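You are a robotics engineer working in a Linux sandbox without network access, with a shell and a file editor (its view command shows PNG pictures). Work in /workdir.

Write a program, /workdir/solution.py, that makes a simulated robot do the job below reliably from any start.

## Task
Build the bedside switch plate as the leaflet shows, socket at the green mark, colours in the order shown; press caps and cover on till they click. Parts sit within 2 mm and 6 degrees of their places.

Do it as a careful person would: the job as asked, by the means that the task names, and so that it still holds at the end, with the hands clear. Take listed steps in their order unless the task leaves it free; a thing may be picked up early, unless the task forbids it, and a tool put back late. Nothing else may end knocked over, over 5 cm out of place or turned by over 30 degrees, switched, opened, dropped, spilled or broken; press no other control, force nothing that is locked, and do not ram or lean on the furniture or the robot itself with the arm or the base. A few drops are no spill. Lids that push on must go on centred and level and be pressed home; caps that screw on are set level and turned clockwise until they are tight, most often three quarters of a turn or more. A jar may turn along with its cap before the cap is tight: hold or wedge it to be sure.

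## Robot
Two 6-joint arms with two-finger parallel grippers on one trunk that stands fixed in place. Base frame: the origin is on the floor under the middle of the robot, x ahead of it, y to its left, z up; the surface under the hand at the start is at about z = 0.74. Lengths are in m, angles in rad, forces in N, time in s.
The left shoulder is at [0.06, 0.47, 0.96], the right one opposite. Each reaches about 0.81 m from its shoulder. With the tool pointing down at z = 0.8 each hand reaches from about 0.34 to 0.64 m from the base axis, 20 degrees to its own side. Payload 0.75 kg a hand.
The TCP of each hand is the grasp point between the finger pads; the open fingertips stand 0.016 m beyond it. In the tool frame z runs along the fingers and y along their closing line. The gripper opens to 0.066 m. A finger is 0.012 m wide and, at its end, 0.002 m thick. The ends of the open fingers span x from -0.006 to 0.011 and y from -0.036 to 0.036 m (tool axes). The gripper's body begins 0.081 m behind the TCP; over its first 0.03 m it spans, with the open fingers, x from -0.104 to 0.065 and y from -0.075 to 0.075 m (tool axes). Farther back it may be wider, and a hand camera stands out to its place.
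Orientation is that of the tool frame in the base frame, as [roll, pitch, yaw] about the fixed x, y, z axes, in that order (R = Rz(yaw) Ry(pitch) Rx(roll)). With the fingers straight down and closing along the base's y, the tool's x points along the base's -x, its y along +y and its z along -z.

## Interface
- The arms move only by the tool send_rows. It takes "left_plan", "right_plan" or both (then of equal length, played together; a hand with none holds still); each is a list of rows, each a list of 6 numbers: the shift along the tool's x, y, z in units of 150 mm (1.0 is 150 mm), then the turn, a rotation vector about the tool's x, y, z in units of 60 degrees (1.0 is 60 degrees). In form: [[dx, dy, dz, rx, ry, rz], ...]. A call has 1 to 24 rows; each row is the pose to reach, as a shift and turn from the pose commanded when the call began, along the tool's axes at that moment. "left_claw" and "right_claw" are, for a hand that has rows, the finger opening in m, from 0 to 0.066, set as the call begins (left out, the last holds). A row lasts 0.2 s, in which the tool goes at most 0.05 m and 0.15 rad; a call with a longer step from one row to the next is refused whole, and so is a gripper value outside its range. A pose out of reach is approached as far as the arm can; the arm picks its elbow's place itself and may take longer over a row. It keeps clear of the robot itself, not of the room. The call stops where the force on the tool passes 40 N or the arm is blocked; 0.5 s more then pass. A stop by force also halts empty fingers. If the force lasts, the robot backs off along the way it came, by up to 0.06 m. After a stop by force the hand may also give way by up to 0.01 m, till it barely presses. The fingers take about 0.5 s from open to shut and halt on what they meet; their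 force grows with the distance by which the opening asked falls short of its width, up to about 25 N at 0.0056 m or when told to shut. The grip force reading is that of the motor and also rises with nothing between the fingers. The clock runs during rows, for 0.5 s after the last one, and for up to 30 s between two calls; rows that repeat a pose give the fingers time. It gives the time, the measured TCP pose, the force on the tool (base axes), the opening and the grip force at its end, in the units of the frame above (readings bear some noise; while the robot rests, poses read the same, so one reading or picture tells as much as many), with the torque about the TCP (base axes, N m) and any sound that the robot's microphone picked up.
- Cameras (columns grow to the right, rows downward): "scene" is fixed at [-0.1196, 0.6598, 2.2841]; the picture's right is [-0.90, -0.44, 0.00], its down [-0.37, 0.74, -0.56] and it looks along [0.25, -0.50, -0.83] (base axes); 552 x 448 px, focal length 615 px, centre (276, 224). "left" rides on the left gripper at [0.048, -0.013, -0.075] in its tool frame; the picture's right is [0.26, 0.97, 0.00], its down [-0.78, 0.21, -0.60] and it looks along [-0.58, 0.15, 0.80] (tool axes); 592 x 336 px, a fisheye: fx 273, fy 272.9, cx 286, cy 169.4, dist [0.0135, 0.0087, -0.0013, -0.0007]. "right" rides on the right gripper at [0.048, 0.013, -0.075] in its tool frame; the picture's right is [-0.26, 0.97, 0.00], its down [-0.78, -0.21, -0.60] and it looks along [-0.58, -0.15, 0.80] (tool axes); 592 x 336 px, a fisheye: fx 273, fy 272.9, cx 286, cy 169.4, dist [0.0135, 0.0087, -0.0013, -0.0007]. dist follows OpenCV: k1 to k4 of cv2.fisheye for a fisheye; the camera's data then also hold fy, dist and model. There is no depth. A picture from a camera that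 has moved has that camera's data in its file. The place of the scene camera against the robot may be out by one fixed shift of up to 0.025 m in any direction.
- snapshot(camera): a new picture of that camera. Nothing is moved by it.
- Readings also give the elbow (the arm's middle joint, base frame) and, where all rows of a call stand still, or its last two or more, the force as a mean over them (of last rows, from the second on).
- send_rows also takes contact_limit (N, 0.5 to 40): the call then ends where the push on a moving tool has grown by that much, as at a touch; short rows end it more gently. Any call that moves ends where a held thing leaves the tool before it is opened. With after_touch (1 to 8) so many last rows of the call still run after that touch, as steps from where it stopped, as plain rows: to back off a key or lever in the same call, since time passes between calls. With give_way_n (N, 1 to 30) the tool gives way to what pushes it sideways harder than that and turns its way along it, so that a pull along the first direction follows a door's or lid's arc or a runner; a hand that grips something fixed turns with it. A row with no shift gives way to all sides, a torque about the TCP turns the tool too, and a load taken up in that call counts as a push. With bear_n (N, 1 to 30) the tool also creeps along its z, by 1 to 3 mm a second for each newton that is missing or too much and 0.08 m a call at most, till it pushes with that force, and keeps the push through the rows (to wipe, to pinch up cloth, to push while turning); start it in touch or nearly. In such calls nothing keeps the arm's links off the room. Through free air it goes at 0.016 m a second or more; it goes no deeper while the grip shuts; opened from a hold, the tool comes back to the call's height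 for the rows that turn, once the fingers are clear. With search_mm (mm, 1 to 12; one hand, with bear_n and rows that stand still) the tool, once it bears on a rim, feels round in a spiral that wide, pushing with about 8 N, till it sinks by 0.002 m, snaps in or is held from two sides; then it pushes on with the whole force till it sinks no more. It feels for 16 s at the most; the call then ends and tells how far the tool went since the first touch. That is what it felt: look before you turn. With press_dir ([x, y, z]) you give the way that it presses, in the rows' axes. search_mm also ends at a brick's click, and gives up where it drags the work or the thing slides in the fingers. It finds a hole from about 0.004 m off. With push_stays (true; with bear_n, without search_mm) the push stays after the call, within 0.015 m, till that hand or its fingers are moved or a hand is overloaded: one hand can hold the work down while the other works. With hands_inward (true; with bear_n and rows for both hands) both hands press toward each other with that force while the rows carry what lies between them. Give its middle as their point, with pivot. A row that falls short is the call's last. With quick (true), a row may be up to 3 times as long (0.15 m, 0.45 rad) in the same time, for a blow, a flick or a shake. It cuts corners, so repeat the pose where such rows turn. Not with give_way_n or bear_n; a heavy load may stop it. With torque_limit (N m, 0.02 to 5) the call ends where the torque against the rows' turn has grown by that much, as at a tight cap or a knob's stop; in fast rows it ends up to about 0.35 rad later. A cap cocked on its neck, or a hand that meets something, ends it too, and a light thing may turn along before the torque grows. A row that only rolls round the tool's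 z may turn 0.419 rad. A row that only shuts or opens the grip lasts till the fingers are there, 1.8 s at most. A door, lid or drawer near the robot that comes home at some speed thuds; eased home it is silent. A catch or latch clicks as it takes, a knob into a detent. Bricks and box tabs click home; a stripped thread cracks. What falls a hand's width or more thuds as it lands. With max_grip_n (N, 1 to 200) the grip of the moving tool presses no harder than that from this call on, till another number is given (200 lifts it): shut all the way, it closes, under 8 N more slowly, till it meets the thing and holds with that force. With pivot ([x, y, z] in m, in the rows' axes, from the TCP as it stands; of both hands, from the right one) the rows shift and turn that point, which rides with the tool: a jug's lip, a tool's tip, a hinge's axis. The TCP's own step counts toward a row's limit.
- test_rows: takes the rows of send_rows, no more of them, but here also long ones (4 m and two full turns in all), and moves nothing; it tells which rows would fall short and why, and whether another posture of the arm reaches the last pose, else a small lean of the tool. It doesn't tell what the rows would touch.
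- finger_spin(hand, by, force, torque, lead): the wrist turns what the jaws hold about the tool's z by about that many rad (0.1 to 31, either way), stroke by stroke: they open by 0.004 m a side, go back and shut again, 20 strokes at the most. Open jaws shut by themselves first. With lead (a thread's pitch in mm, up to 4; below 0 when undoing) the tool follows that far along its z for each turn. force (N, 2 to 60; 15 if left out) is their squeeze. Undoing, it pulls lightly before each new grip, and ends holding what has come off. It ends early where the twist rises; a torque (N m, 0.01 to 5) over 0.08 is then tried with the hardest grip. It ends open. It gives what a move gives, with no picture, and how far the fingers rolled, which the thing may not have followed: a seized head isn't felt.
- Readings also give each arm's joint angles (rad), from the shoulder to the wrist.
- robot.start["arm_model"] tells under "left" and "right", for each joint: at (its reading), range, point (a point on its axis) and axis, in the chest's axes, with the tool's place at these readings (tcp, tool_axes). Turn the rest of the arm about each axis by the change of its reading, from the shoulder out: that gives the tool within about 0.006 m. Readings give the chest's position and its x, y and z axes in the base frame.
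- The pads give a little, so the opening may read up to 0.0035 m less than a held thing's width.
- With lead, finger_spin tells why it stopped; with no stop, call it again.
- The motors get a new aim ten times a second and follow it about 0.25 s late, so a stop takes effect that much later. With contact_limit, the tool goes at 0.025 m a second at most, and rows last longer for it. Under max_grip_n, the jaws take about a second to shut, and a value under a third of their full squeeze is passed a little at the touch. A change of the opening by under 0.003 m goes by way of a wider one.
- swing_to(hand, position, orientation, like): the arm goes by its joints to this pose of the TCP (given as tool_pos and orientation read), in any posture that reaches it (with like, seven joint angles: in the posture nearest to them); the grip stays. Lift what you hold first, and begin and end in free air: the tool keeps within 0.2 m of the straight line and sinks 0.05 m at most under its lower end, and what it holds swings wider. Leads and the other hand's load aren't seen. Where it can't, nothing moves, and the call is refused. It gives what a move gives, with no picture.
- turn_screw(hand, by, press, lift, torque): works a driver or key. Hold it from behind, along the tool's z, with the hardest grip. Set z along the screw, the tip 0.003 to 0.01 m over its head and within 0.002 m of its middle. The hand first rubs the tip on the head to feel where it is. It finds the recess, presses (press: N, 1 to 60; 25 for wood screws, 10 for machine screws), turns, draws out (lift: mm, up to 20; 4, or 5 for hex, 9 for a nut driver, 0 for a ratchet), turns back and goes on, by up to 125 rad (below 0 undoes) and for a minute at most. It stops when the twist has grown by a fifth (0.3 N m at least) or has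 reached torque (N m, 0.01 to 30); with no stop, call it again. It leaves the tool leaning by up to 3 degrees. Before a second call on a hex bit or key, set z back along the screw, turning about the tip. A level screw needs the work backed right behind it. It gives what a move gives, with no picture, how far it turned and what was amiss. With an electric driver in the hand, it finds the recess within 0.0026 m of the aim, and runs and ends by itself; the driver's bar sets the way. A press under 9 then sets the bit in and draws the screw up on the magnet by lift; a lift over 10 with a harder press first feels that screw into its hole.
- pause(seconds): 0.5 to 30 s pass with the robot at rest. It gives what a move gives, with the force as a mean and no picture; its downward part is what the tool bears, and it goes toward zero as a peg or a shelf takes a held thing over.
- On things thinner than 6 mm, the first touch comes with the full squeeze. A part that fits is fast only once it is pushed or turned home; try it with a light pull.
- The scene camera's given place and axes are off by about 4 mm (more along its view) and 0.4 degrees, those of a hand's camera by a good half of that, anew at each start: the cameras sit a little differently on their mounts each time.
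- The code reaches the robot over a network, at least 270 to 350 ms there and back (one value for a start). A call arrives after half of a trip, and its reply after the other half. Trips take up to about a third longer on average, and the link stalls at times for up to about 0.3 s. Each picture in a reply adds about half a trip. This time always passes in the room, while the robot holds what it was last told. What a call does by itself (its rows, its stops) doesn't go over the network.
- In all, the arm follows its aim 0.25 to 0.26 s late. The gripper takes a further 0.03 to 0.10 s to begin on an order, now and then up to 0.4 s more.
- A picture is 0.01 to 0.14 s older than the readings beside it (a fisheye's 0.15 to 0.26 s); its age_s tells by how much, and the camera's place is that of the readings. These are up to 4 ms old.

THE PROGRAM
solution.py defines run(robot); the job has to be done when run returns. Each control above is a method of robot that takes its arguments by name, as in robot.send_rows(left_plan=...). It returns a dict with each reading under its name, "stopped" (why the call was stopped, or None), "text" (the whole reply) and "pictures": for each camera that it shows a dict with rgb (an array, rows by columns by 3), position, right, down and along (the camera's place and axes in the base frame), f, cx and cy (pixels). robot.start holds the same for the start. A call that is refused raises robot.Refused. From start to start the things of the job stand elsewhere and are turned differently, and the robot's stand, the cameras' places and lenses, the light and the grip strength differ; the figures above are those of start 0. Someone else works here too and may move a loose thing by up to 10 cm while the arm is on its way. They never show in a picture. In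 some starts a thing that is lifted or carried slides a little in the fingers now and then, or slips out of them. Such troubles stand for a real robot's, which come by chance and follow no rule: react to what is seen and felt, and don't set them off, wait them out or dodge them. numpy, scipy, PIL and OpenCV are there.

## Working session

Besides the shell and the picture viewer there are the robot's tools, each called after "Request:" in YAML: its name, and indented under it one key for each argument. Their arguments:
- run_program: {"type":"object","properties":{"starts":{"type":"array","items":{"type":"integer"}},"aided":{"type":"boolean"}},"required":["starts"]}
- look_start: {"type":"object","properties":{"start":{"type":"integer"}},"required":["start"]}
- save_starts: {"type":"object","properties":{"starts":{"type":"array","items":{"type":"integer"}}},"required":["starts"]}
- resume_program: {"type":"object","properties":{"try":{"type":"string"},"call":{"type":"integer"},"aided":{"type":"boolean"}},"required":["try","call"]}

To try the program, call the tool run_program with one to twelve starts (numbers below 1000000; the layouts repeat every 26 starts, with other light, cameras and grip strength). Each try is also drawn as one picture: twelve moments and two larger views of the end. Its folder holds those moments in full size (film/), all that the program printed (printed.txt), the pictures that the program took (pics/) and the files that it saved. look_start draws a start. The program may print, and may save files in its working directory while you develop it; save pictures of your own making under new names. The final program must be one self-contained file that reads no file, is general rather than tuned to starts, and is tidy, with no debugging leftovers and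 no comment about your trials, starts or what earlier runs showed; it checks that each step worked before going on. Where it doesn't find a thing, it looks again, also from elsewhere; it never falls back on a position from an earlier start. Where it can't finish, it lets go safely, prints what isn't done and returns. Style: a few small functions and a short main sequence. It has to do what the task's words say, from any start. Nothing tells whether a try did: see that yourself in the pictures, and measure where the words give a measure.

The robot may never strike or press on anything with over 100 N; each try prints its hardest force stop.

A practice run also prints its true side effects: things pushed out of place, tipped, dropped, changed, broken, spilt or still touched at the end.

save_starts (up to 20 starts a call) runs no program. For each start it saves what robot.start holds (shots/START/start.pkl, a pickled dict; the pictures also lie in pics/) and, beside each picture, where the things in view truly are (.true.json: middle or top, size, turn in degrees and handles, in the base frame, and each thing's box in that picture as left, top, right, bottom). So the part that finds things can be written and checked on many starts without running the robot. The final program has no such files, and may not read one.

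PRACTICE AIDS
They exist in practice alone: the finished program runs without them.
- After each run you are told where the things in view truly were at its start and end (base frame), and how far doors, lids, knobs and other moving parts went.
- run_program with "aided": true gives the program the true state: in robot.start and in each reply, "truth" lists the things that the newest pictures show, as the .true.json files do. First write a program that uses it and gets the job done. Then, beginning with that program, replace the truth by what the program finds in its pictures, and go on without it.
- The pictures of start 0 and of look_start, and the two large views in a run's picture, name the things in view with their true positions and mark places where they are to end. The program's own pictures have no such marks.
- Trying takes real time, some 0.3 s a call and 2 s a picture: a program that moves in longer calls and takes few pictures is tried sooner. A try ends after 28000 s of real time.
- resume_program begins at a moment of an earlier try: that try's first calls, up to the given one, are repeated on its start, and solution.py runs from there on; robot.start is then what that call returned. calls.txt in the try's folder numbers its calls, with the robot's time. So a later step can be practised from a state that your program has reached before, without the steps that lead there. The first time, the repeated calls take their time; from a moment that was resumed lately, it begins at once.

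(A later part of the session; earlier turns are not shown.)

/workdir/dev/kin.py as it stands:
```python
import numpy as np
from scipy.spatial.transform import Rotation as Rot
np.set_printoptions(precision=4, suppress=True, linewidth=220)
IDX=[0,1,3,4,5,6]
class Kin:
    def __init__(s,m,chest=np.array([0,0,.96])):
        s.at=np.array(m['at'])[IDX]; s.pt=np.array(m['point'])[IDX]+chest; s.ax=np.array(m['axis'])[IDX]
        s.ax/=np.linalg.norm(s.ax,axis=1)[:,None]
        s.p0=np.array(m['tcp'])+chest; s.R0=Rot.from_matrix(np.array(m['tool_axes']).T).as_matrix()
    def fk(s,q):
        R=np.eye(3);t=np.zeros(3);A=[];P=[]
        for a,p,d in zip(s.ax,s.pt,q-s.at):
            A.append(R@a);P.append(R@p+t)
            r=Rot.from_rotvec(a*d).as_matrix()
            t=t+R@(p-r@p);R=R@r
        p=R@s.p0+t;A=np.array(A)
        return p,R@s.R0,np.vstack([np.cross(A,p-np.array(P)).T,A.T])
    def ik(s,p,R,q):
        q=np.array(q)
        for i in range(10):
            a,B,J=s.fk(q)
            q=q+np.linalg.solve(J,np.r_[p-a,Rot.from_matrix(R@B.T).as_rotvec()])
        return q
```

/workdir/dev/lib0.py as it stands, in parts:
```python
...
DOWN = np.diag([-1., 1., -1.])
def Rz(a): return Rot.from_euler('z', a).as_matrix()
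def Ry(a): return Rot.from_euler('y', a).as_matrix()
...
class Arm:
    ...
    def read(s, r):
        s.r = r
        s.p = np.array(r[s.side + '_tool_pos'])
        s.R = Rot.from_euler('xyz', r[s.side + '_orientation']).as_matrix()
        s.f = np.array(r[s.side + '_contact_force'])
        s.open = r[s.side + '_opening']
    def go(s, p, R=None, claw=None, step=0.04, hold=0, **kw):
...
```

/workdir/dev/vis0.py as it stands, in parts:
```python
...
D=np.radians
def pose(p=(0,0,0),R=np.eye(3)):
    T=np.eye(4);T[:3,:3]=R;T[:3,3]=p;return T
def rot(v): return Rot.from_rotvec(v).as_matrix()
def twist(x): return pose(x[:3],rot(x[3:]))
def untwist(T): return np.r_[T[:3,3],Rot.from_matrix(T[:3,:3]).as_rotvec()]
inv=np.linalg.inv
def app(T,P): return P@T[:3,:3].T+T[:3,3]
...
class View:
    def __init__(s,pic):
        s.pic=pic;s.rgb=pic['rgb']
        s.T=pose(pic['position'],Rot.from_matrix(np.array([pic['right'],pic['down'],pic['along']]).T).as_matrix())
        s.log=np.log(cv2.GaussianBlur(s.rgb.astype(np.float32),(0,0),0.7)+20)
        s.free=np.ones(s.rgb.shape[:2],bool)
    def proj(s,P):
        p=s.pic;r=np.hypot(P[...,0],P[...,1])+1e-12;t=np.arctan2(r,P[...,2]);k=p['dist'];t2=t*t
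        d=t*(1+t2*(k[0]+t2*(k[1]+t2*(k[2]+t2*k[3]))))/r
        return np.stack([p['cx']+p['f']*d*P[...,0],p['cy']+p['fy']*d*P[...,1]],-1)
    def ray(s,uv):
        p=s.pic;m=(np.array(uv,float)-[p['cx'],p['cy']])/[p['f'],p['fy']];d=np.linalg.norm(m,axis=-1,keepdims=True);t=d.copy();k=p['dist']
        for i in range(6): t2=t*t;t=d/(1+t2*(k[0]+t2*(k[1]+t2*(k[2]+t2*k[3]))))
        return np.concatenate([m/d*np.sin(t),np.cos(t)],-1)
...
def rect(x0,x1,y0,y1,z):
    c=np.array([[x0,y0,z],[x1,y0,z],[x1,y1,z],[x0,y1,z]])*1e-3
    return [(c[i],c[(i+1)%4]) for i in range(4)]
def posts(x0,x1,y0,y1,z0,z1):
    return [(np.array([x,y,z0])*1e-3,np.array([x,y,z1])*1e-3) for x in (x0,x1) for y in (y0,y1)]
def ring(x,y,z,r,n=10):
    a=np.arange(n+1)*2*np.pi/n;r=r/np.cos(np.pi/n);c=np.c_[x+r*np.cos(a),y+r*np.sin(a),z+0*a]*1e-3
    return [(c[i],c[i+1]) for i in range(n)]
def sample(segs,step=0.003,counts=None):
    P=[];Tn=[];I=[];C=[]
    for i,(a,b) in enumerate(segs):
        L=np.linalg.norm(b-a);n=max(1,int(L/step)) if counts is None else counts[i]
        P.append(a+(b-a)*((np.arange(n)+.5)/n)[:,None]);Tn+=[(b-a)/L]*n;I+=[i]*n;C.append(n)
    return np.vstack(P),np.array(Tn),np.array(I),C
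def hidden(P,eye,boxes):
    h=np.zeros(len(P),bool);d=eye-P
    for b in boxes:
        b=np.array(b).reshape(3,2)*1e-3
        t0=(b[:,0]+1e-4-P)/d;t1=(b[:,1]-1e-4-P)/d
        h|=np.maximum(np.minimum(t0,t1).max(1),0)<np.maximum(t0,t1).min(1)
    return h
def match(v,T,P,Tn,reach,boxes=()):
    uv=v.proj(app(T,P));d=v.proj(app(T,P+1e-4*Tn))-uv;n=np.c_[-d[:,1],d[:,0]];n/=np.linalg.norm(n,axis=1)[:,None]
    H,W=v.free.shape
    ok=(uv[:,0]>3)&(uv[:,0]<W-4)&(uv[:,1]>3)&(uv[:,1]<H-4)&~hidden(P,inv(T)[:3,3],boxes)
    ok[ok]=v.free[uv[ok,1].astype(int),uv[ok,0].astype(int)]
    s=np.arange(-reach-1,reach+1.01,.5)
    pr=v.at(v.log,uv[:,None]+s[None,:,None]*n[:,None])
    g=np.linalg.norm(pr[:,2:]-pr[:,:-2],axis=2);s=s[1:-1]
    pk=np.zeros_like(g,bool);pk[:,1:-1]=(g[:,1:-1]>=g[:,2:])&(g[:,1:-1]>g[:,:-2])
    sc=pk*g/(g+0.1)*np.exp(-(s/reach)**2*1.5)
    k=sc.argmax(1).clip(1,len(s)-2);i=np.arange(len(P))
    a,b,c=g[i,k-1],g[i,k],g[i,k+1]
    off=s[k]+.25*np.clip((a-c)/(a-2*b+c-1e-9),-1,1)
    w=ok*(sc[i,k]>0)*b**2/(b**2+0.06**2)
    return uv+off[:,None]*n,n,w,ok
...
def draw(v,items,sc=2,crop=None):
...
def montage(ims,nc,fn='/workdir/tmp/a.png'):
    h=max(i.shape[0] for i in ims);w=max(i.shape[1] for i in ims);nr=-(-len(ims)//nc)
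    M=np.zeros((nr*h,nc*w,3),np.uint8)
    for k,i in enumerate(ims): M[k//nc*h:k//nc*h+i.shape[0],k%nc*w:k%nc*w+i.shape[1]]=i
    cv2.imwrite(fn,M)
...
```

View /workdir/tmp/a.png

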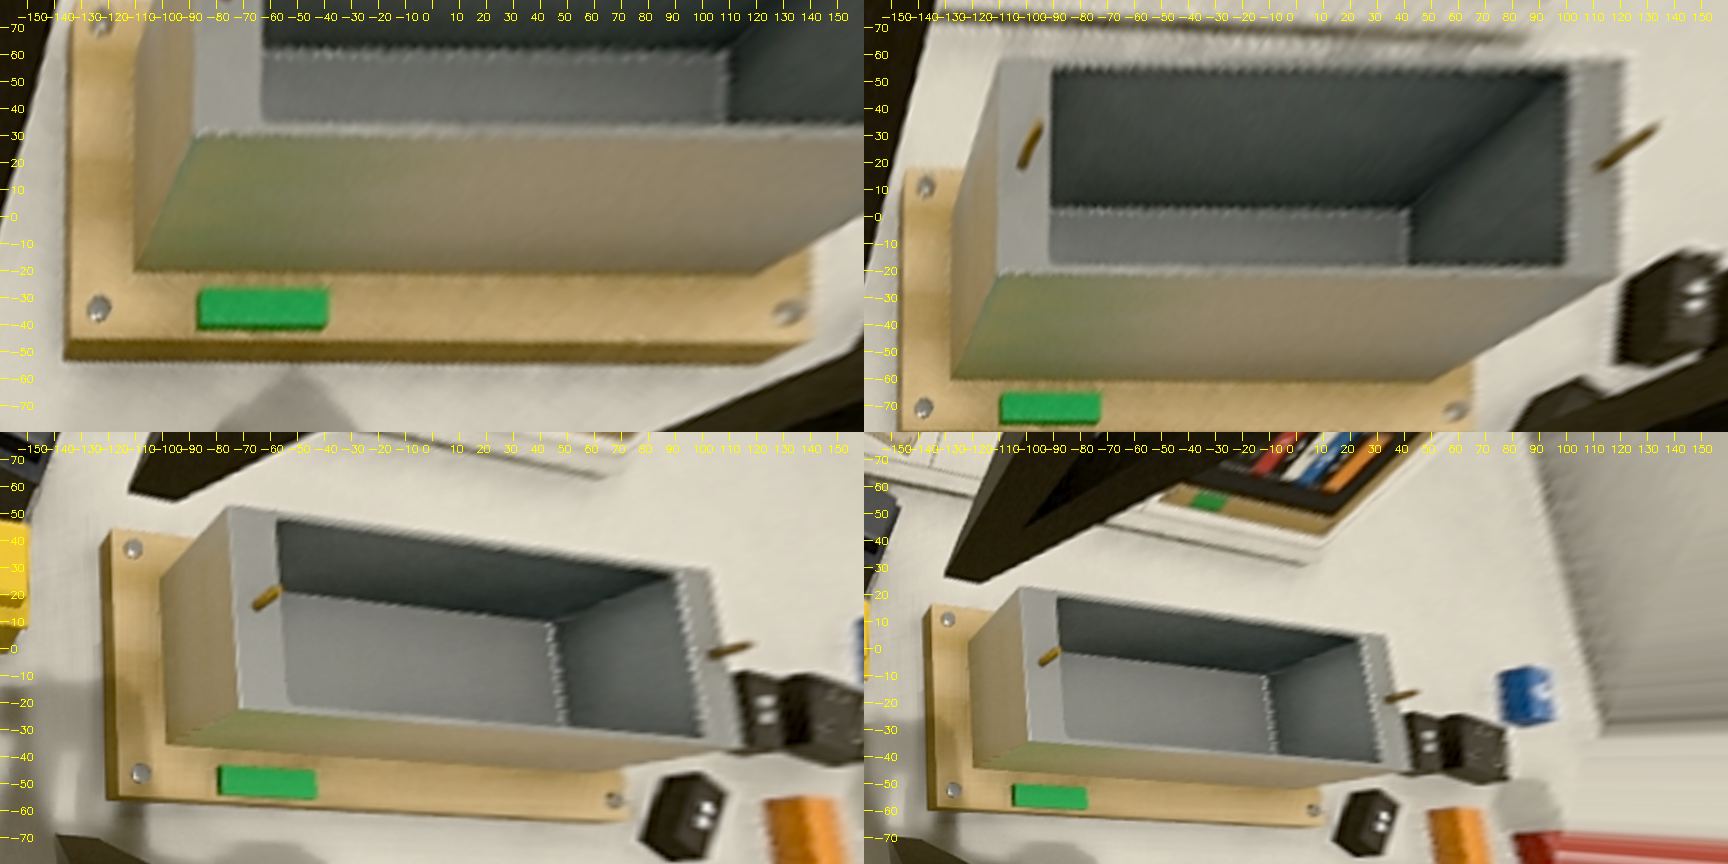

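View /workdir/tmp/b.png

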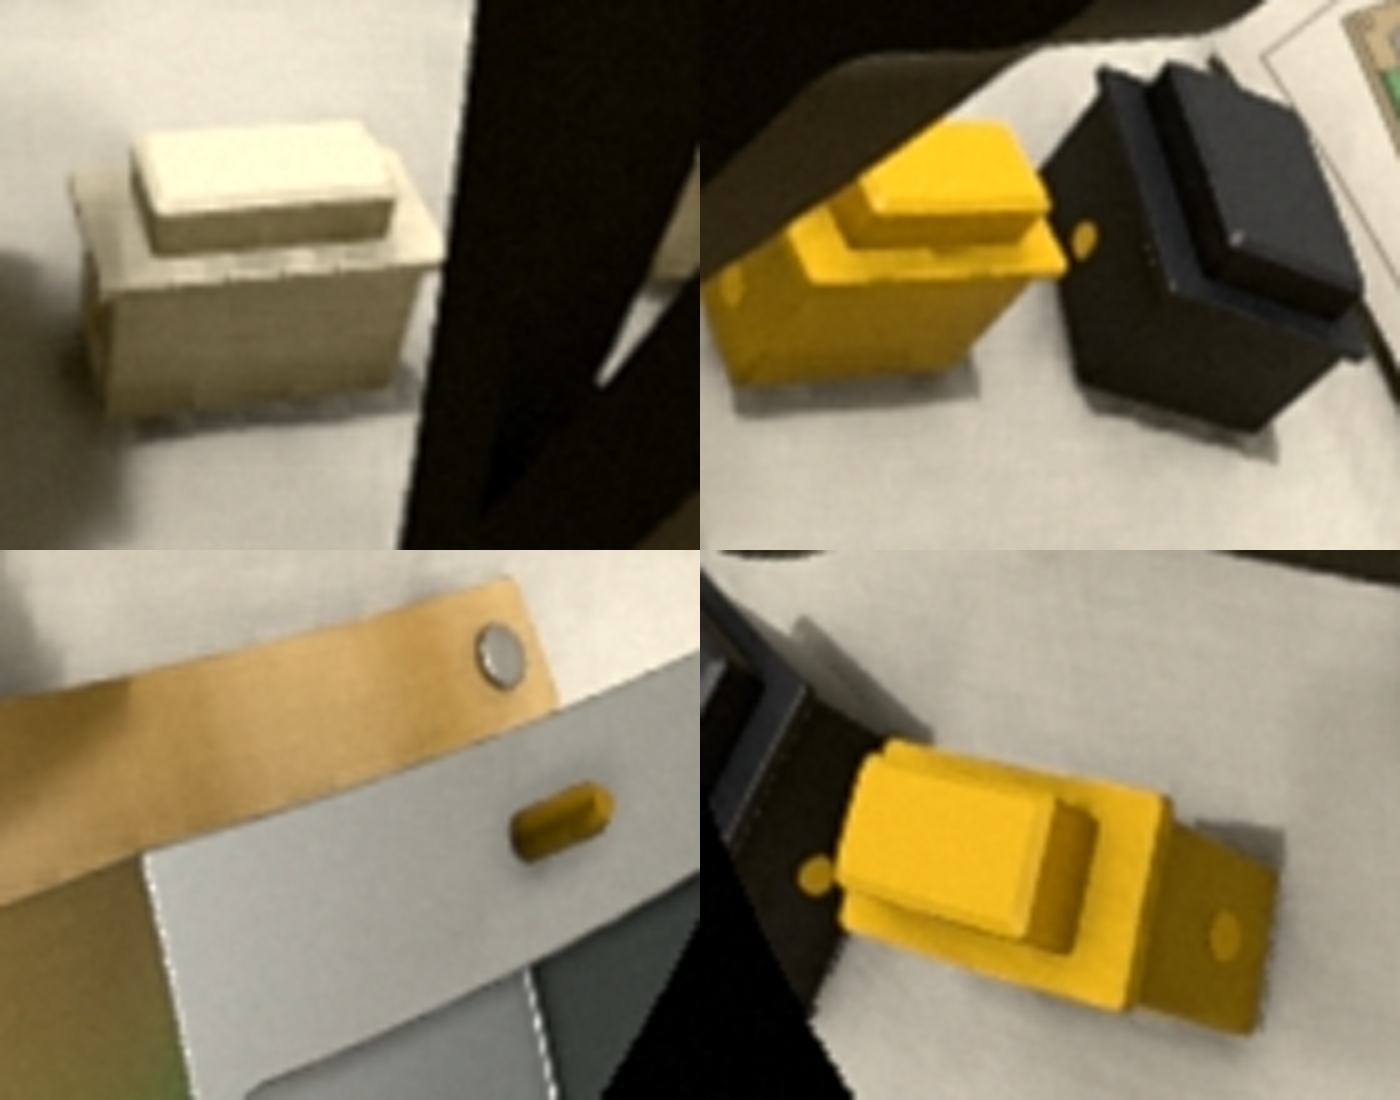

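```bash
cd /workdir; cat > tmp/g3.py <<'E'
import sys;sys.path.insert(0,'dev')
from vis0 import *
import scipy.sparse as sp
G0=dict(wx=87.7,wy=20.3,pitch=22.2,rib=1.0,hx=104,hr=2.5,bx=115,by=40,bh=50,ix=95,iy=37,px=138,py=65,pt=10,g0=-91,g1=-43,g2=-60,g3=-46,gz=12,sx=128,sy=55,sr=4,
 cx=120,cy=45,cwx=90,cwy=23,fz=27,mbx=9.8,mby=20,mb0=0.5,ox=7.5,oy=16,oz=34,fx=11,fy=22,kx=10.7,ky=22,kz=12,cx0=0,cy0=0)
def models(g):
    g=type('G',(),g);M={}
    xs=[-g.wx-g.rib]+[g.pitch*k for k in range(-2,4)]+[g.wx+g.rib]
    s=rect(-115,115,-40,40,5)+ring(-g.hx,0,5,g.hr)+ring(g.hx,0,5,g.hr)
    for a,b in zip(xs,xs[1:]): s+=rect(a+g.rib,b-g.rib,-g.wy,g.wy,5)
    M['grid frame']=(s,[])
    s=rect(-g.bx,g.bx,-g.by,g.by,g.bh)+rect(-g.bx,g.bx,-g.by,g.by,g.pt)+posts(-g.bx,g.bx,-g.by,g.by,g.pt,g.bh)+rect(-g.ix,g.ix,-g.iy,g.iy,g.bh)+rect(-g.px,g.px,-g.py,g.py,g.pt)+rect(-g.px,g.px,-g.py,g.py,0)+rect(g.g0,g.g1,g.g2,g.g3,g.gz)
    for a in (1,-1):
        for b in (1,-1): s+=ring(a*g.sx,b*g.sy,g.pt+.5,g.sr)
    M['box']=(s,[(-g.bx,g.bx,-g.by,g.by,0,g.bh),(-g.px,g.px,-g.py,g.py,0,g.pt)])
    M['cover plate']=(rect(-g.cx,g.cx,-g.cy,g.cy,10)+rect(-g.cwx,g.cwx,-g.cwy,g.cwy,10),[])
    for k,e in (('switch module',0),('pilot lamp module',0),('wide socket module',11.1)):
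        bs=[(-g.mbx-e,g.mbx+e,-g.mby,g.mby,g.mb0,g.fz-2),(-g.fx-e,g.fx+e,-g.fy,g.fy,g.fz-2,g.fz),(-g.ox-e,g.ox+e,-g.oy,g.oy,g.fz,g.oz)]
        M[k]=(rect(*bs[0][:5])+posts(*bs[0])+rect(*bs[1][:4],g.fz)+rect(*bs[2][:4],g.oz)+rect(*bs[2][:5])+posts(*bs[2]),bs)
    for k in ('orange lens','red rocker','blue rocker'):
        b=(-g.kx,g.kx,-g.ky,g.ky,0,g.kz);M[k]=(rect(*b[:5])+rect(*b[:4],g.kz)+posts(*b),[b])
    return M
if __name__=='__main__':
  st=sys.argv[1]
  log=pickle.load(open(f'runs/005_start{st}/views.pkl','rb'))
  import json
  things=json.load(open('shots/0/pics/000_scene.true.json'))['things']
  M=models(G0)
  objs=[(t['name'],np.r_[t['centre'][:2],t['foot_top_z'][0],D(t['yaw'])]) for t in things if t['name'] in M]+[('box',np.r_[.489,-.195,.74,D(-90)])]
  V=[View(l[4]) for l in log]
  for sd in ('left','right'):
    mx=np.max([l[4]['rgb'].max(2) for l in log if l[0]==sd],0)
    free=cv2.erode((mx>85).astype(np.uint8),np.ones((9,9)))>0
    for l,v in zip(log,V):
        if l[0]==sd:v.free=free
  keys=list(G0);counts={k:sample(M[k][0])[3] for k in M}
  def world(x):
    M=models(dict(zip(keys,x)));o=x[len(keys):].reshape(-1,3);S={k:sample(M[k][0],counts=counts[k]) for k in M};P=[];Tn=[];Ts=[]
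    for (nm,p),d in zip(objs,o):
        T=pose(p[:3]+[d[0]*1e-3,d[1]*1e-3,0],rot([0,0,p[3]+D(d[2])]));P.append(app(T,S[nm][0]));Tn.append(S[nm][1]@T[:3,:3].T);Ts.append((T,M[nm][1]))
    return np.vstack(P),np.vstack(Tn),Ts
  x=np.r_[list(G0.values()),np.zeros(3*len(objs))];x0=x.copy()
  P,Tn,Ts=world(x)
  def vis(C):
    h=np.zeros(len(P),bool)
    for T,b in Ts: h|=hidden(app(inv(T),P),(inv(T)@inv(C))[:3,3],b)
    return ~h&(np.linalg.norm(app(C,P),axis=1)<.4)
  def fitv(v,C,reaches):
    for r in reaches:
        m,n,w,ok=match(v,C,P,Tn,r);k=vis(C);w=w*k;ok=ok&k
        for it in range(2):
            e=lambda x:((v.proj(app(twist(x)@C,P))-m)*n).sum(1)
            e0=e(np.zeros(6));J=np.array([(e(x*1e-5)-e0)/1e-5 for x in np.eye(6)]).T
            W=w/(1+(e0/(r/3))**2)**2
            C=twist(-np.linalg.solve(J.T@(J*W[:,None])+np.diag([1e4]*3+[1e2]*3),J.T@(W*e0)))@C
    return C,(w*(abs(e0)<.8)).sum()/max(ok.sum(),1),ok.sum()
  Cs=[];E={'left':np.zeros(6),'right':np.zeros(6)};rng=np.random.default_rng(0)
  for l,v in zip(log,V):
    tcp=pose(l[3][l[0]+'_tool_pos']);best=None
    for t in range(12):
        e=E[l[0]]+(t>0)*rng.normal(0,1,6)*[.003,.003,.003,.04,.04,.04]
        c=fitv(v,inv(tcp@twist(e)@inv(tcp)@v.T),(20,14,10,7,5,3,2,2))
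        if best is None or c[1]>best[1]:best=c
        if best[1]>.5 and t>0:break
    Cs.append(best[0]);E[l[0]]=untwist(inv(tcp)@inv(best[0])@inv(v.T)@tcp)
  for r in (4,3,3,2,2,1.5,1.5):
    P,Tn,Ts=world(x);dP=[(world(x+d*.01)[0]-P)/.01 for d in np.eye(len(x))]
    N=len(x)+6*len(V);H=np.zeros((N,N));b=np.zeros(N);Q=[]
    for i,(v,C) in enumerate(zip(V,Cs)):
        m,n,w,ok=match(v,C,P,Tn,r);k=vis(C)&ok;m,n,w=m[k],n[k],w[k]
        e=lambda y,P:((v.proj(app(twist(y)@C,P[k]))-m)*n).sum(1)
        e0=e(np.zeros(6),P);gP=np.array([(e(np.zeros(6),P+d*1e-5)-e0)/1e-5 for d in np.eye(3)]).T
        J=np.array([(gP*d[k]).sum(1) for d in dP]+[(e(y*1e-5,P)-e0)/1e-5 for y in np.eye(6)]).T
        W=w/(1+(e0/(r/2))**2)**2;ix=np.r_[:len(x),len(x)+6*i:len(x)+6*i+6]
        H[np.ix_(ix,ix)]+=J.T@(J*W[:,None]);b[ix]+=J.T@(W*e0);Q.append(((w*(abs(e0)<.8)).mean(),len(w)))
    pr=np.r_[np.full(len(keys),.01),np.full(3*len(objs),10.)];H[:len(x),:len(x)]+=np.diag(pr);b[:len(x)]+=pr*(x-x0)
    d=-np.linalg.solve(H+1e-6*np.eye(N),b);x=x+d[:len(x)]
    Cs=[twist(y)@C for y,C in zip(d[len(x):].reshape(-1,6),Cs)]
  print(' '.join(f'{k}={a:.2f}' for k,a in zip(keys,x)));print('box',x[-3:])
  for l,v,C,q in zip(log,V,Cs,Q):
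    tcp=pose(l[3][l[0]+'_tool_pos']);tool=pose(l[3][l[0]+'_tool_pos'],Rot.from_euler('xyz',l[3][l[0]+'_orientation']).as_matrix())
    f=lambda v:' '.join(f'{a:5.1f}' for a in v)
    if st=='0':print(l[0][0],tcp[:3,3],'%4.0f'%((np.degrees(l[3][l[0]+'_orientation'][2]))%360-180),'q %.2f'%q[0],'|',f(untwist(inv(tcp)@inv(C)@inv(v.T)@tcp)*U),'|',f(untwist(inv(tool)@inv(C)@inv(v.T)@tool)*U))
  pickle.dump((Cs,Q),open(f'tmp/cams{st}.pkl','wb'))
E
export OMP_NUM_THREADS=1; (python3 tmp/g3.py 0; python3 tmp/g3.py 52) > tmp/o1 & python3 tmp/g3.py 26; wait; cat tmp/o1
```

```text
wx=87.52 wy=20.21 pitch=22.15 rib=1.00 hx=103.98 hr=2.20 bx=114.82 by=39.40 bh=50.60 ix=95.11 iy=36.24 px=137.44 py=63.25 pt=10.42 g0=-91.11 g1=-42.61 g2=-59.82 g3=-47.22 gz=12.98 sx=127.10 sy=53.19 sr=4.07 cx=119.52 cy=44.61 cwx=89.33 cwy=23.63 fz=26.24 mbx=9.36 mby=19.49 mb0=0.84 ox=7.03 oy=14.72 oz=33.49 fx=11.04 fy=22.39 kx=9.71 ky=20.91 kz=11.59 cx0=0.00 cy0=0.00
box [-1.78  1.44  0.1 ]
wx=87.47 wy=20.23 pitch=22.15 rib=1.00 hx=104.02 hr=1.96 bx=114.81 by=39.58 bh=50.42 ix=94.94 iy=36.31 px=137.34 py=63.43 pt=10.32 g0=-91.22 g1=-44.03 g2=-61.01 g3=-48.16 gz=13.69 sx=127.22 sy=53.04 sr=4.15 cx=119.83 cy=44.39 cwx=89.63 cwy=23.62 fz=26.37 mbx=9.33 mby=19.46 mb0=0.98 ox=7.02 oy=14.71 oz=33.54 fx=11.05 fy=22.41 kx=9.61 ky=20.83 kz=11.64 cx0=0.00 cy0=0.00
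box [-1.72  1.63  0.09]
l [ 0.34 -0.01  0.86]   -0 q 0.79 |  -3.4  -5.5   0.9  -0.0  -2.9  -2.9 |   3.4  -5.4  -1.0  -0.0  -3.0   2.8
l [ 0.32 -0.03  0.85]  -45 q 0.82 |  -2.9  -4.8   0.8  -0.2  -3.0  -2.9 |  -1.3  -5.4  -0.8  -2.0  -2.3   2.9
l [ 0.32 -0.03  0.82]  -90 q 0.88 |  -1.9  -4.8   0.6  -0.3  -2.9  -2.9 |  -4.8  -2.0  -0.6  -2.9  -0.3   2.9
l [0.32 0.08 0.85]  -90 q 0.81 |  -1.2  -3.9   1.6  -0.1  -2.6  -3.4 |  -3.9  -1.3  -1.7  -2.7  -0.0   3.3
l [0.4  0.15 0.87]  -90 q 0.74 |  -0.8  -1.7   2.1   0.8  -2.7  -3.0 |  -2.0  -0.8  -1.8  -2.3   0.9   3.3
l [0.42 0.   0.86]  -90 q 0.81 |  -3.5  -6.0   4.5   0.4  -2.6  -3.5 |  -6.0  -1.8  -5.4  -2.6  -0.7   3.4
l [0.28 0.01 0.81]   -1 q 0.81 |  -6.2  -7.2   2.2   0.1  -2.1  -3.9 |   5.4  -7.1  -3.9   0.9  -2.3   3.7
l [ 0.32 -0.04  0.85]   70 q 0.76 |  -3.1  -7.2   1.0  -0.1  -2.7  -2.7 |   7.8   0.4  -1.0   2.6  -0.9   2.7
r [ 0.42 -0.18  0.97]    0 q 0.73 |   2.4   4.1   3.3  -2.1  -2.5   1.7 |  -1.8   4.1  -3.7   2.4  -2.5  -1.2
r [ 0.34 -0.06  0.86]    0 q 0.69 |  -1.0   3.7   1.0  -0.4  -2.9   2.7 |   1.0   3.7  -1.0   0.4  -2.9  -2.7
r [ 0.33 -0.05  0.8 ]    0 q 0.72 |  -2.0   5.0  -0.8  -0.3  -3.0   2.9 |   2.0   5.0   0.7   0.3  -3.0  -2.9
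r [ 0.33 -0.06  0.8 ]   90 q 0.74 |  -0.8   5.3  -0.8  -0.2  -2.7   2.9 |  -5.3   0.8   0.6   2.8   0.2  -2.8
r [ 0.41 -0.17  0.8 ]   98 q 0.61 |   0.5   5.6   2.1  -1.6  -2.4   3.1 |  -5.5  -1.2  -2.2   2.1   2.2  -2.9
r [ 0.4  -0.11  0.8 ]   99 q 0.67 |   0.5   4.9  -0.1  -0.9  -2.5   3.0 |  -4.8  -1.2   0.0   2.3   1.5  -2.9
r [ 0.39 -0.04  0.8 ]   99 q 0.65 |  -0.4   3.9  -0.4  -0.4  -2.8   2.7 |  -3.9  -0.2   0.4   2.6   1.0  -2.6
r [ 0.4  -0.11  0.85]   99 q 0.61 |   0.8   4.9   0.3  -1.1  -2.6   2.7 |  -4.7  -1.5  -0.5   2.5   1.7  -2.5
r [ 0.4  -0.11  0.84]   55 q 0.66 |   0.5   5.4   0.4  -1.1  -2.5   2.5 |  -4.6   2.8  -0.4   2.7  -0.4  -2.4
r [ 0.39 -0.11  0.81]    9 q 0.70 |  -1.2   2.7  -0.1  -0.6  -3.0   2.9 |   0.7   2.8   0.2   1.2  -2.8  -2.9
r [ 0.39 -0.11  0.85]    9 q 0.73 |  -0.9   2.2   0.1  -0.7  -3.0   2.7 |   0.5   2.4  -0.1   1.4  -2.9  -2.5
r [ 0.4  -0.11  0.83]  -36 q 0.75 |  -1.2   2.3   0.6  -0.8  -2.9   2.9 |   2.3   1.2  -0.6  -0.9  -2.9  -2.8
r [ 0.39 -0.04  0.8 ]  -81 q 0.79 |  -2.0   4.9  -0.8  -0.9  -3.2   2.5 |   5.1  -1.2   0.9  -3.0  -1.5  -2.4
r [ 0.4  -0.11  0.79]  -81 q 0.73 |  -1.4   3.1  -0.7  -1.0  -2.8   3.1 |   3.3  -0.8   0.7  -2.7  -1.7  -2.9
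r [ 0.4  -0.17  0.79]  -81 q 0.74 |  -1.0   4.2   0.1  -1.0  -2.8   3.1 |   4.3  -0.3  -0.1  -2.7  -1.7  -3.0
r [ 0.27 -0.27  0.83]  -81 q 0.87 |   0.3   3.9   1.0  -0.9  -2.0   3.5 |   3.8   0.8  -1.1  -1.9  -1.4  -3.4
r [ 0.28 -0.27  0.81]    9 q 0.69 |   1.5   5.6   0.8  -0.8  -1.8   3.2 |  -2.3   5.3  -0.9   1.2  -1.6  -3.1
r [ 0.32 -0.13  0.79]    9 q 0.41 |   1.2   8.2  -4.3  -0.5  -3.4   3.7 |  -1.2   7.9   4.8  -0.0  -3.3  -3.8
r [ 0.31 -0.35  0.85]   79 q 0.75 |   2.2   1.9   1.7  -1.3  -1.6   3.5 |  -2.2  -1.7  -1.9   1.8   1.2  -3.4
r [ 0.46 -0.36  0.84]   99 q 0.55 |  -0.0  -2.1   4.3  -1.6  -2.8   3.2 |   2.0   0.6  -4.3   2.4   2.2  -3.1
wx=87.37 wy=20.08 pitch=22.21 rib=1.16 hx=104.15 hr=1.68 bx=115.10 by=39.57 bh=50.23 ix=95.35 iy=36.31 px=137.64 py=63.50 pt=9.90 g0=-91.10 g1=-44.65 g2=-61.12 g3=-48.13 gz=13.06 sx=127.52 sy=53.12 sr=3.87 cx=119.38 cy=44.25 cwx=89.53 cwy=23.94 fz=26.23 mbx=9.23 mby=19.29 mb0=0.66 ox=6.92 oy=14.69 oz=33.19 fx=11.05 fy=22.53 kx=9.59 ky=20.59 kz=11.65 cx0=0.00 cy0=0.00
box [-1.46  1.43  0.16]
```

```bash
cd /workdir
cat > dev/e4.py <<'E'
def run(robot):
    L, R = Arm(robot, 'left'), Arm(robot, 'right')
    for A in (L, R):
        A.cR = DOWN.copy(); A.cp = A.cp + [0, 0, 0.004]
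    log = []
    def view(A, r, tag):
        s = robot.snapshot(camera=A.side)
        log.append((A.side, A.cp.copy(), A.cR.copy(), r, s['pictures'][A.side], tag))
    L.go([0.55, 0.3, 1.15], Ry(D(-60)) @ DOWN)
    R.go([0.5, -0.5, 1.15], Rz(D(-10)) @ Ry(D(-60)) @ DOWN)
    for A in (L, R):
        for o in (0.066, 0.05, 0.035, 0.02, 0.0):
            view(A, A.go(A.cp, claw=o, hold=5), 'open')
    L.go([0.3, 0.25, 1.05], DOWN)
    R.go([0.45, -0.3, 0.95], DOWN, claw=0.066)
    r = R.go([0.489, -0.27, 0.86], Rz(D(88)) @ DOWN, hold=8)
    K = Kin(robot.start['arm_model']['right'])
    q = K.ik(R.cp, R.cR, np.array(r['right_joint angles'])[IDX])
    view(R, r, -1)
    for j, st in enumerate([0.003, -0.009, 0.006, 0.005, 0.005, 0.005]):
        for sg in [1] * 6 + [-1] * 7 + [1] * 1:
            q[j] += sg * st
            p, Rm, _ = K.fk(q)
            view(R, R.go(p, Rm, hold=3), j)
    pickle.dump((robot.start, log), open('views.pkl', 'wb'))
E
cat dev/lib0.py dev/kin.py dev/e4.py > solution.py
```

```text
(no output)
```

Request:
run_program:
  starts: [0,26]
  aided: true

```text
start 0: the program ran to its end; ended at 211 s after 194 calls; force stops 0; side effects: none; picture: runs/006_start0/film.png
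truly, at the start (base frame, m): grid frame middle [0.321, -0.034, 0.754], turned -89.0 degrees; wide socket module middle [0.576, -0.003, 0.757], turned -110.0 degrees; pilot lamp module middle [0.507, -0.001, 0.757], turned -91.0 degrees; switch module middle [0.486, 0.063, 0.757], turned -85.0 degrees; switch module middle [0.423, 0.041, 0.757], turned -85.0 degrees; switch module middle [0.435, 0.176, 0.757], turned -83.0 degrees; switch module middle [0.366, 0.131, 0.757], turned -49.0 degrees; switch module middle [0.511, 0.136, 0.757], turned -89.0 degrees; socket face middle [0.488, -0.482, 0.746], turned -101.0 degrees; orange lens middle [0.42, -0.453, 0.746], turned -91.0 degrees; red rocker middle [0.407, -0.535, 0.746], turned -84.0 degrees; black rocker middle [0.488, -0.427, 0.746], turned -97.0 degrees; white rocker middle [0.263, -0.499, 0.746], turned -116.0 degrees; blue rocker middle [0.536, -0.553, 0.746], turned -100.0 degrees; black rocker middle [0.428, -0.372, 0.746], turned -124.0 degrees; cover plate middle [0.324, -0.332, 0.757], turned -92.0 degrees
truly, at the end (base frame, m): grid frame middle [0.321, -0.034, 0.754], turned -89.0 degrees; wide socket module middle [0.576, -0.003, 0.757], turned -110.0 degrees; pilot lamp module middle [0.507, -0.001, 0.757], turned -91.0 degrees; switch module middle [0.486, 0.063, 0.757], turned -85.0 degrees; switch module middle [0.423, 0.041, 0.757], turned -85.0 degrees; switch module middle [0.435, 0.176, 0.757], turned -83.0 degrees; switch module middle [0.366, 0.131, 0.757], turned -49.0 degrees; switch module middle [0.511, 0.136, 0.757], turned -89.0 degrees; socket face middle [0.488, -0.482, 0.746], turned -101.0 degrees; orange lens middle [0.42, -0.453, 0.746], turned -91.0 degrees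; red rocker middle [0.407, -0.535, 0.746], turned -84.0 degrees; black rocker middle [0.488, -0.427, 0.746], turned -97.0 degrees; white rocker middle [0.263, -0.499, 0.746], turned -116.0 degrees; black rocker middle [0.428, -0.372, 0.746], turned -124.0 degrees; cover plate middle [0.324, -0.332, 0.757], turned -92.0 degrees; blue dispenser pump head middle [0.405, 0.32, 0.896], slid to -0.0 (shut 0.0, open 0.011)
truly, parts that move: blue dispenser pump head slides from 0 (shut) to 11 (open) mm: -0 at the start, -0 to -0 on the way, -0 at the end

start 26: the program ran to its end; ended at 226 s after 194 calls; force stops 0; side effects: none; picture: runs/006_start26/film.png
truly, at the start (base frame, m): grid frame middle [0.321, -0.034, 0.754], turned -89.0 degrees; wide socket module middle [0.576, -0.003, 0.757], turned -110.0 degrees; pilot lamp module middle [0.507, -0.001, 0.757], turned -91.0 degrees; switch module middle [0.486, 0.063, 0.757], turned -85.0 degrees; switch module middle [0.423, 0.041, 0.757], turned -85.0 degrees; switch module middle [0.435, 0.176, 0.757], turned -83.0 degrees; switch module middle [0.366, 0.131, 0.757], turned -49.0 degrees; switch module middle [0.511, 0.136, 0.757], turned -89.0 degrees; socket face middle [0.488, -0.482, 0.746], turned -101.0 degrees; orange lens middle [0.42, -0.453, 0.746], turned -91.0 degrees; red rocker middle [0.407, -0.535, 0.746], turned -84.0 degrees; black rocker middle [0.488, -0.427, 0.746], turned -97.0 degrees; white rocker middle [0.263, -0.499, 0.746], turned -116.0 degrees; blue rocker middle [0.536, -0.553, 0.746], turned -100.0 degrees; black rocker middle [0.428, -0.372, 0.746], turned -124.0 degrees; cover plate middle [0.324, -0.332, 0.757], turned -92.0 degrees
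truly, at the end (base frame, m): grid frame middle [0.321, -0.034, 0.754], turned -89.0 degrees; wide socket module middle [0.576, -0.003, 0.757], turned -110.0 degrees; pilot lamp module middle [0.507, -0.001, 0.757], turned -91.0 degrees; switch module middle [0.486, 0.063, 0.757], turned -85.0 degrees; switch module middle [0.423, 0.041, 0.757], turned -85.0 degrees; switch module middle [0.435, 0.176, 0.757], turned -83.0 degrees; switch module middle [0.366, 0.131, 0.757], turned -49.0 degrees; switch module middle [0.511, 0.136, 0.757], turned -89.0 degrees; socket face middle [0.488, -0.482, 0.746], turned -101.0 degrees; orange lens middle [0.42, -0.453, 0.746], turned -91.0 degrees; red rocker middle [0.407, -0.535, 0.746], turned -84.0 degrees; black rocker middle [0.488, -0.427, 0.746], turned -97.0 degrees; white rocker middle [0.263, -0.499, 0.746], turned -116.0 degrees; blue rocker middle [0.536, -0.553, 0.746], turned -100.0 degrees; black rocker middle [0.428, -0.372, 0.746], turned -124.0 degrees; cover plate middle [0.324, -0.332, 0.757], turned -92.0 degrees
```

```bash
cd /workdir; python3 - <<'E'
import sys;sys.path.insert(0,'dev')
from vis0 import *
S,log=pickle.load(open('runs/006_start0/views.pkl','rb'))
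print([l[3][l[0]+'_opening'] for l in log[:10]])
ims=[((cv2.resize(log[i][4]['rgb'][::-1,::-1,::-1],None,fx=1.3,fy=1.3)/255.)**.5*255).astype(np.uint8) for i in (0,5,7,9)]
for sd in ('left','right'):
    a=np.mean([cv2.Canny(pickle.load(open(f'shots/{s}/start.pkl','rb'))['pictures'][sd]['rgb'],150,250) for s in range(20)],0)
    ims.append(cv2.resize(np.dstack([np.clip(a*3,0,255).astype(np.uint8)[::-1,::-1]]*3),None,fx=1.3,fy=1.3))
montage(ims,2)
E
```

```text
[0.066, 0.05, 0.035, 0.0201, 0.0, 0.066, 0.05, 0.035, 0.0201, 0.0]
```

View /workdir/tmp/a.png

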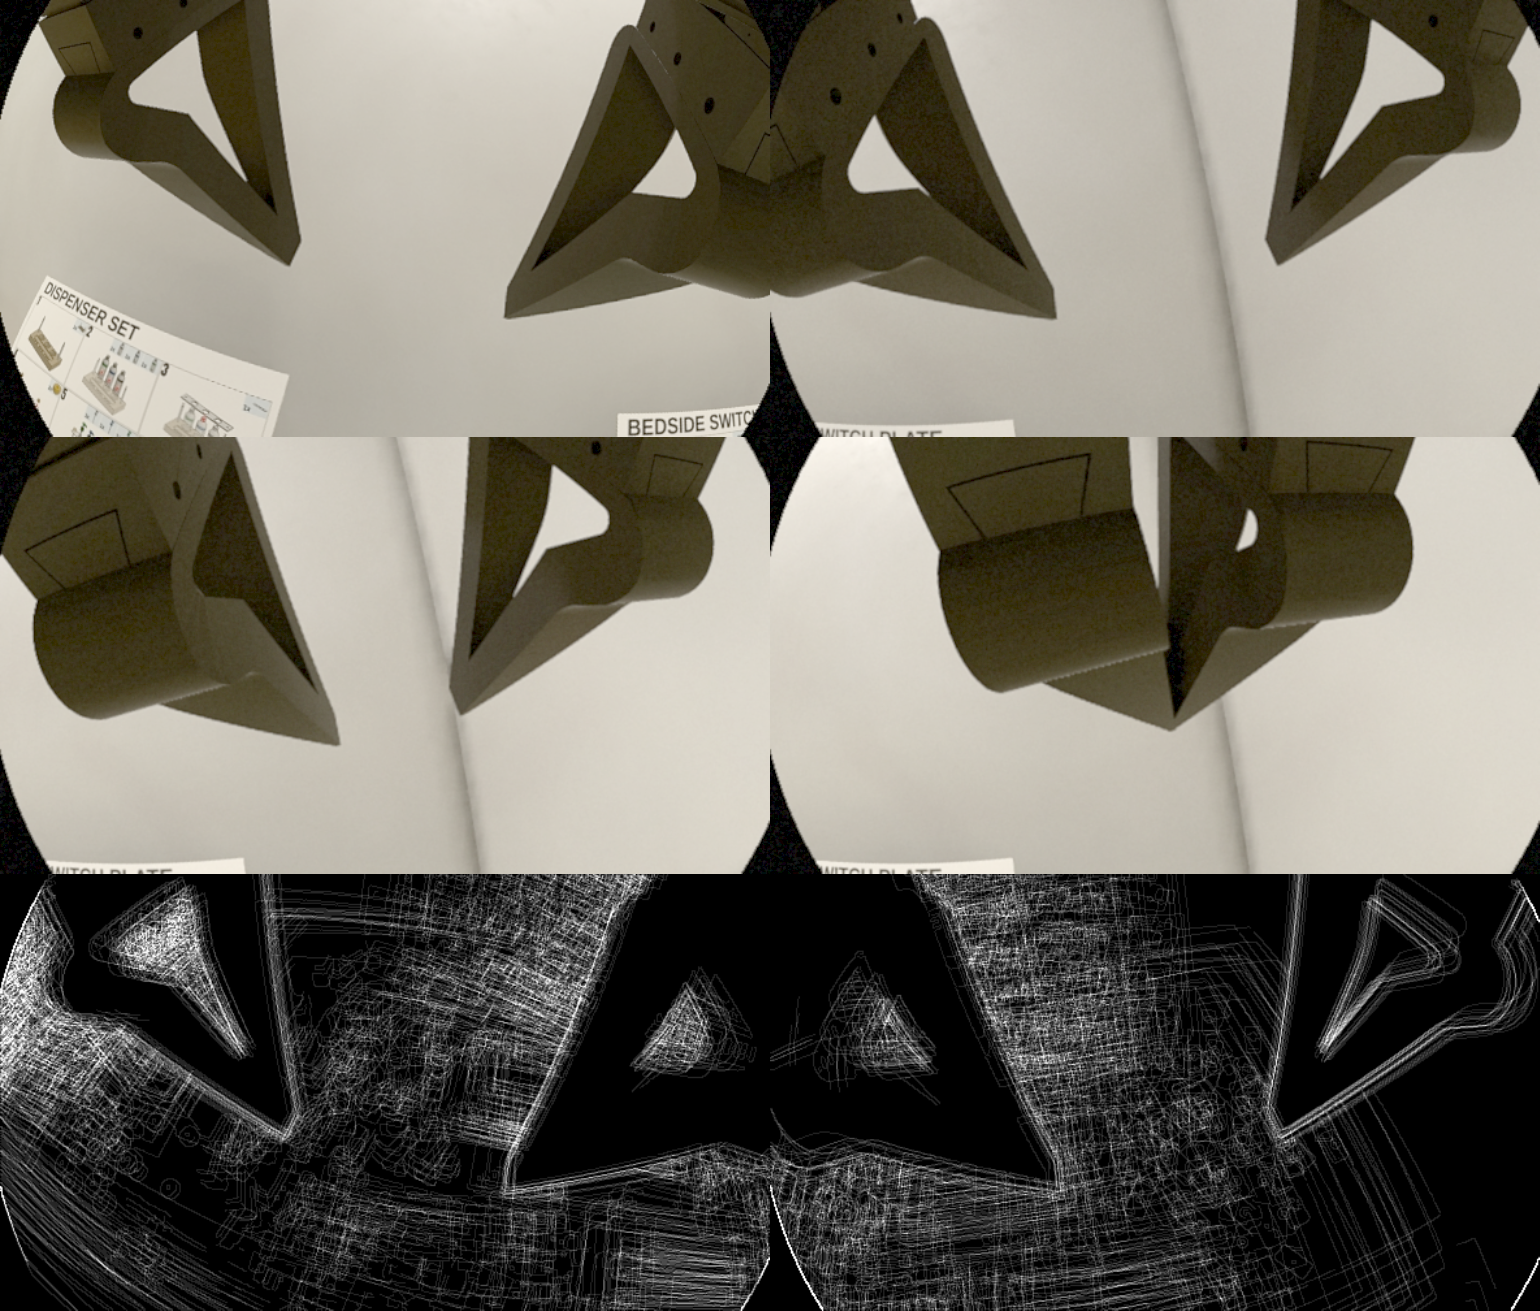

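```bash
cd /workdir; export OMP_NUM_THREADS=1; python3 - <<'E'
import re
s=open('dev/vis0.py').read()
s=s.replace("s.log=np.log(cv2.GaussianBlur(s.rgb.astype(np.float32),(0,0),0.7)+20)","s.log=cv2.GaussianBlur(s.rgb.astype(np.float32),(0,0),0.7)")
s=s.replace("    sc=pk*g/(g+0.1)","    G=g/(pr[:,1:-1].mean(2)+20)\n    sc=pk*G/(G+0.1)")
s=s.replace("w=ok*(sc[i,k]>0)*b**2/(b**2+0.06**2)","b=G[i,k];w=ok*(sc[i,k]>0)*b**2/(b**2+0.06**2)")
open('dev/vis0.py','w').write(s)
E
cat > tmp/f1.py <<'E'
import sys;sys.path.insert(0,'dev')
from vis0 import *
def tool(r,sd): return pose(r[sd+'_tool_pos'],Rot.from_euler('xyz',r[sd+'_orientation']).as_matrix())
Ms={'left':[],'right':[]};data=[]
for s in range(1,20):
    S=pickle.load(open(f'shots/{s}/start.pkl','rb'))
    for sd in Ms:
        v=View(S['pictures'][sd]);Ms[sd].append(untwist(inv(tool(S,sd))@v.T));data.append(((s,sd),v,66))
for s in (0,26):
    S,log=pickle.load(open(f'runs/006_start{s}/views.pkl','rb'))
    for l in log[:9]:
        if l[3][l[0]+'_opening']>0.01:data.append(((s,l[0]),View(l[4]),l[3][l[0]+'_opening']*1e3))
    a=np.array([untwist(inv(tool(l[3],l[0]))@View(l[4]).T) for l in log[10:]]);print('in run',a.mean(0)*U,a.std(0)*U)
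for sd in Ms: print(sd,np.mean(Ms[sd],0)*U,np.std(Ms[sd],0)*U, list(np.mean(Ms[sd],0).round(4)))
M={sd:twist(np.mean(Ms[sd],0)) for sd in Ms}
v=data[-1][1]
def hit(u,y):
    d=M['right'][:3,:3]@v.ray([591-u[0],335-u[1]]);o=M['right'][:3,3];return (o+d*(y*1e-3-o[1])/d[1])*1e3
for u,y in [((220,244.6),33),((217.7,221.5),33),((127.7,19),33),((391.5,204),-33),((381.5,184.6),-33),((405,0),-33)]:print(hit(u,y))
def segs(g,o):
    out=[]
    for sg in (1,-1):
        p=np.array([[g[0],g[7],-40],[g[1],g[8],g[2]],[g[3],g[8],g[9]],[g[3],g[8]+g[4],g[9]],[g[5],g[6],-20]])+[0,o/2,0];p=p*[1,sg,1]*1e-3
        out+=[(p[0],p[1]),(p[1],p[2]),(p[3],p[4])]
    return out
g=np.array([-20,-6,16,6,2,12,25,0,0,16.]);g0=g.copy()
cnt=sample(segs(g,66),0.001)[3]
keys=list(dict.fromkeys(d[0] for d in data));X=np.zeros((len(keys),6))
for r in (20,14,10,7,5,4,3,3,2,2,2):
    N=len(g)+X.size;H=np.zeros((N,N));b=np.zeros(N);Q=[]
    for k,v,o in data:
        i=keys.index(k);P,Tn,_,_=sample(segs(g,o),counts=cnt)
        m,n,w,ok=match(v,inv(M[k[1]]@twist(X[i])),P,Tn,r)
        e=lambda g,x:((v.proj(app(inv(M[k[1]]@twist(x)),sample(segs(g,o),counts=cnt)[0]))-m)*n).sum(1)
        e0=e(g,X[i]);J=np.array([(e(g+d*.01,X[i])-e0)/.01 for d in np.eye(len(g))]+[(e(g,X[i]+d*1e-5)-e0)/1e-5 for d in np.eye(6)]).T
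        W=w/(1+(e0/(r/2))**2)**2;ix=np.r_[:len(g),len(g)+6*i:len(g)+6*i+6]
        H[np.ix_(ix,ix)]+=J.T@(J*W[:,None]);b[ix]+=J.T@(W*e0);Q.append(np.median(abs(e0)))
    pr=np.r_[np.full(len(g),1e-2),np.tile([1e6]*3+[1/.003**2]*3,len(keys))]
    d=-np.linalg.solve(H+np.diag(pr),b+pr*np.r_[g-g0,X.ravel()]);g=g+d[:len(g)];X+=d[len(g):].reshape(-1,6)
print(g,np.mean(Q));print(X.std(0)*U,abs(X).max(0)*U);print(X[-4:]*U)
def sil(o):
    out=[]
    for sg in (1,-1):
        for y in (0,25):
            a=np.arange(13)*np.pi/6;c=np.c_[12+10*np.cos(a),sg*(o/2+y)+0*a,-47+10*np.sin(a)]*1e-3;out+=list(zip(c,c[1:]))
    return out
montage([draw(v,[(inv(M[k[1]]@twist(X[keys.index(k)])),segs(g,o)+sil(o),[])],1.3) for k,v,o in (data[-4],data[-2])],2)
E
python3 tmp/f1.py & python3 tmp/g3.py 26 ; wait
```

```text
in run [ 47.96  12.27 -75.02 -25.66 -33.33 100.82] [0.16 0.16 0.18 0.04 0.04 0.04]
in run [ 48.1   12.44 -75.06 -25.63 -33.44 100.82] [0.18 0.2  0.15 0.05 0.04 0.03]
left [ 47.84 -12.59 -75.43 -31.18 -23.99  72.44] [0.78 0.81 0.18 0.08 0.05 0.06] [np.float64(0.0478), np.float64(-0.0126), np.float64(-0.0754), np.float64(-0.5441), np.float64(-0.4186), np.float64(1.2642)]
right [ 47.74  12.78 -75.08 -25.7  -33.4  100.78] [0.34 0.42 0.21 0.06 0.07 0.06] [np.float64(0.0477), np.float64(0.0128), np.float64(-0.0751), np.float64(-0.4485), np.float64(-0.5828), np.float64(1.7589)]
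[10.48 33.   11.66]
[ 1.14 33.   12.27]
[ -4.07  33.   -60.17]
[  8.39 -33.    17.18]
[ -1.51 -33.    17.79]
[-17.17 -33.   -51.76]
[-22.38  -2.06  16.6    7.54   2.66  15.03  18.     5.54  -0.07  16.59] 0.13544243719014745
[1.09 1.32 2.83 0.1  0.12 0.19] [2.84 3.36 6.15 0.24 0.3  0.78]
[[ 0.24  1.14 -2.15 -0.    0.08  0.18]
 [-1.03  0.61  0.71  0.03  0.12  0.01]
 [ 1.17  0.46  6.15 -0.24  0.11  0.05]
 [ 0.01 -1.62  6.15  0.15 -0.03  0.02]]
wx=87.85 wy=20.46 pitch=22.18 rib=0.89 hx=104.02 hr=2.46 bx=114.68 by=39.47 bh=50.97 ix=95.12 iy=36.51 px=137.16 py=63.15 pt=10.98 g0=-90.23 g1=-42.88 g2=-60.43 g3=-47.63 gz=14.31 sx=126.75 sy=52.95 sr=4.19 cx=119.31 cy=44.87 cwx=89.19 cwy=23.35 fz=26.41 mbx=9.50 mby=19.65 mb0=0.89 ox=7.03 oy=14.87 oz=34.02 fx=11.00 fy=22.25 kx=10.33 ky=21.46 kz=11.81 cx0=0.00 cy0=0.00
box [-2.09  1.85  0.08]
```

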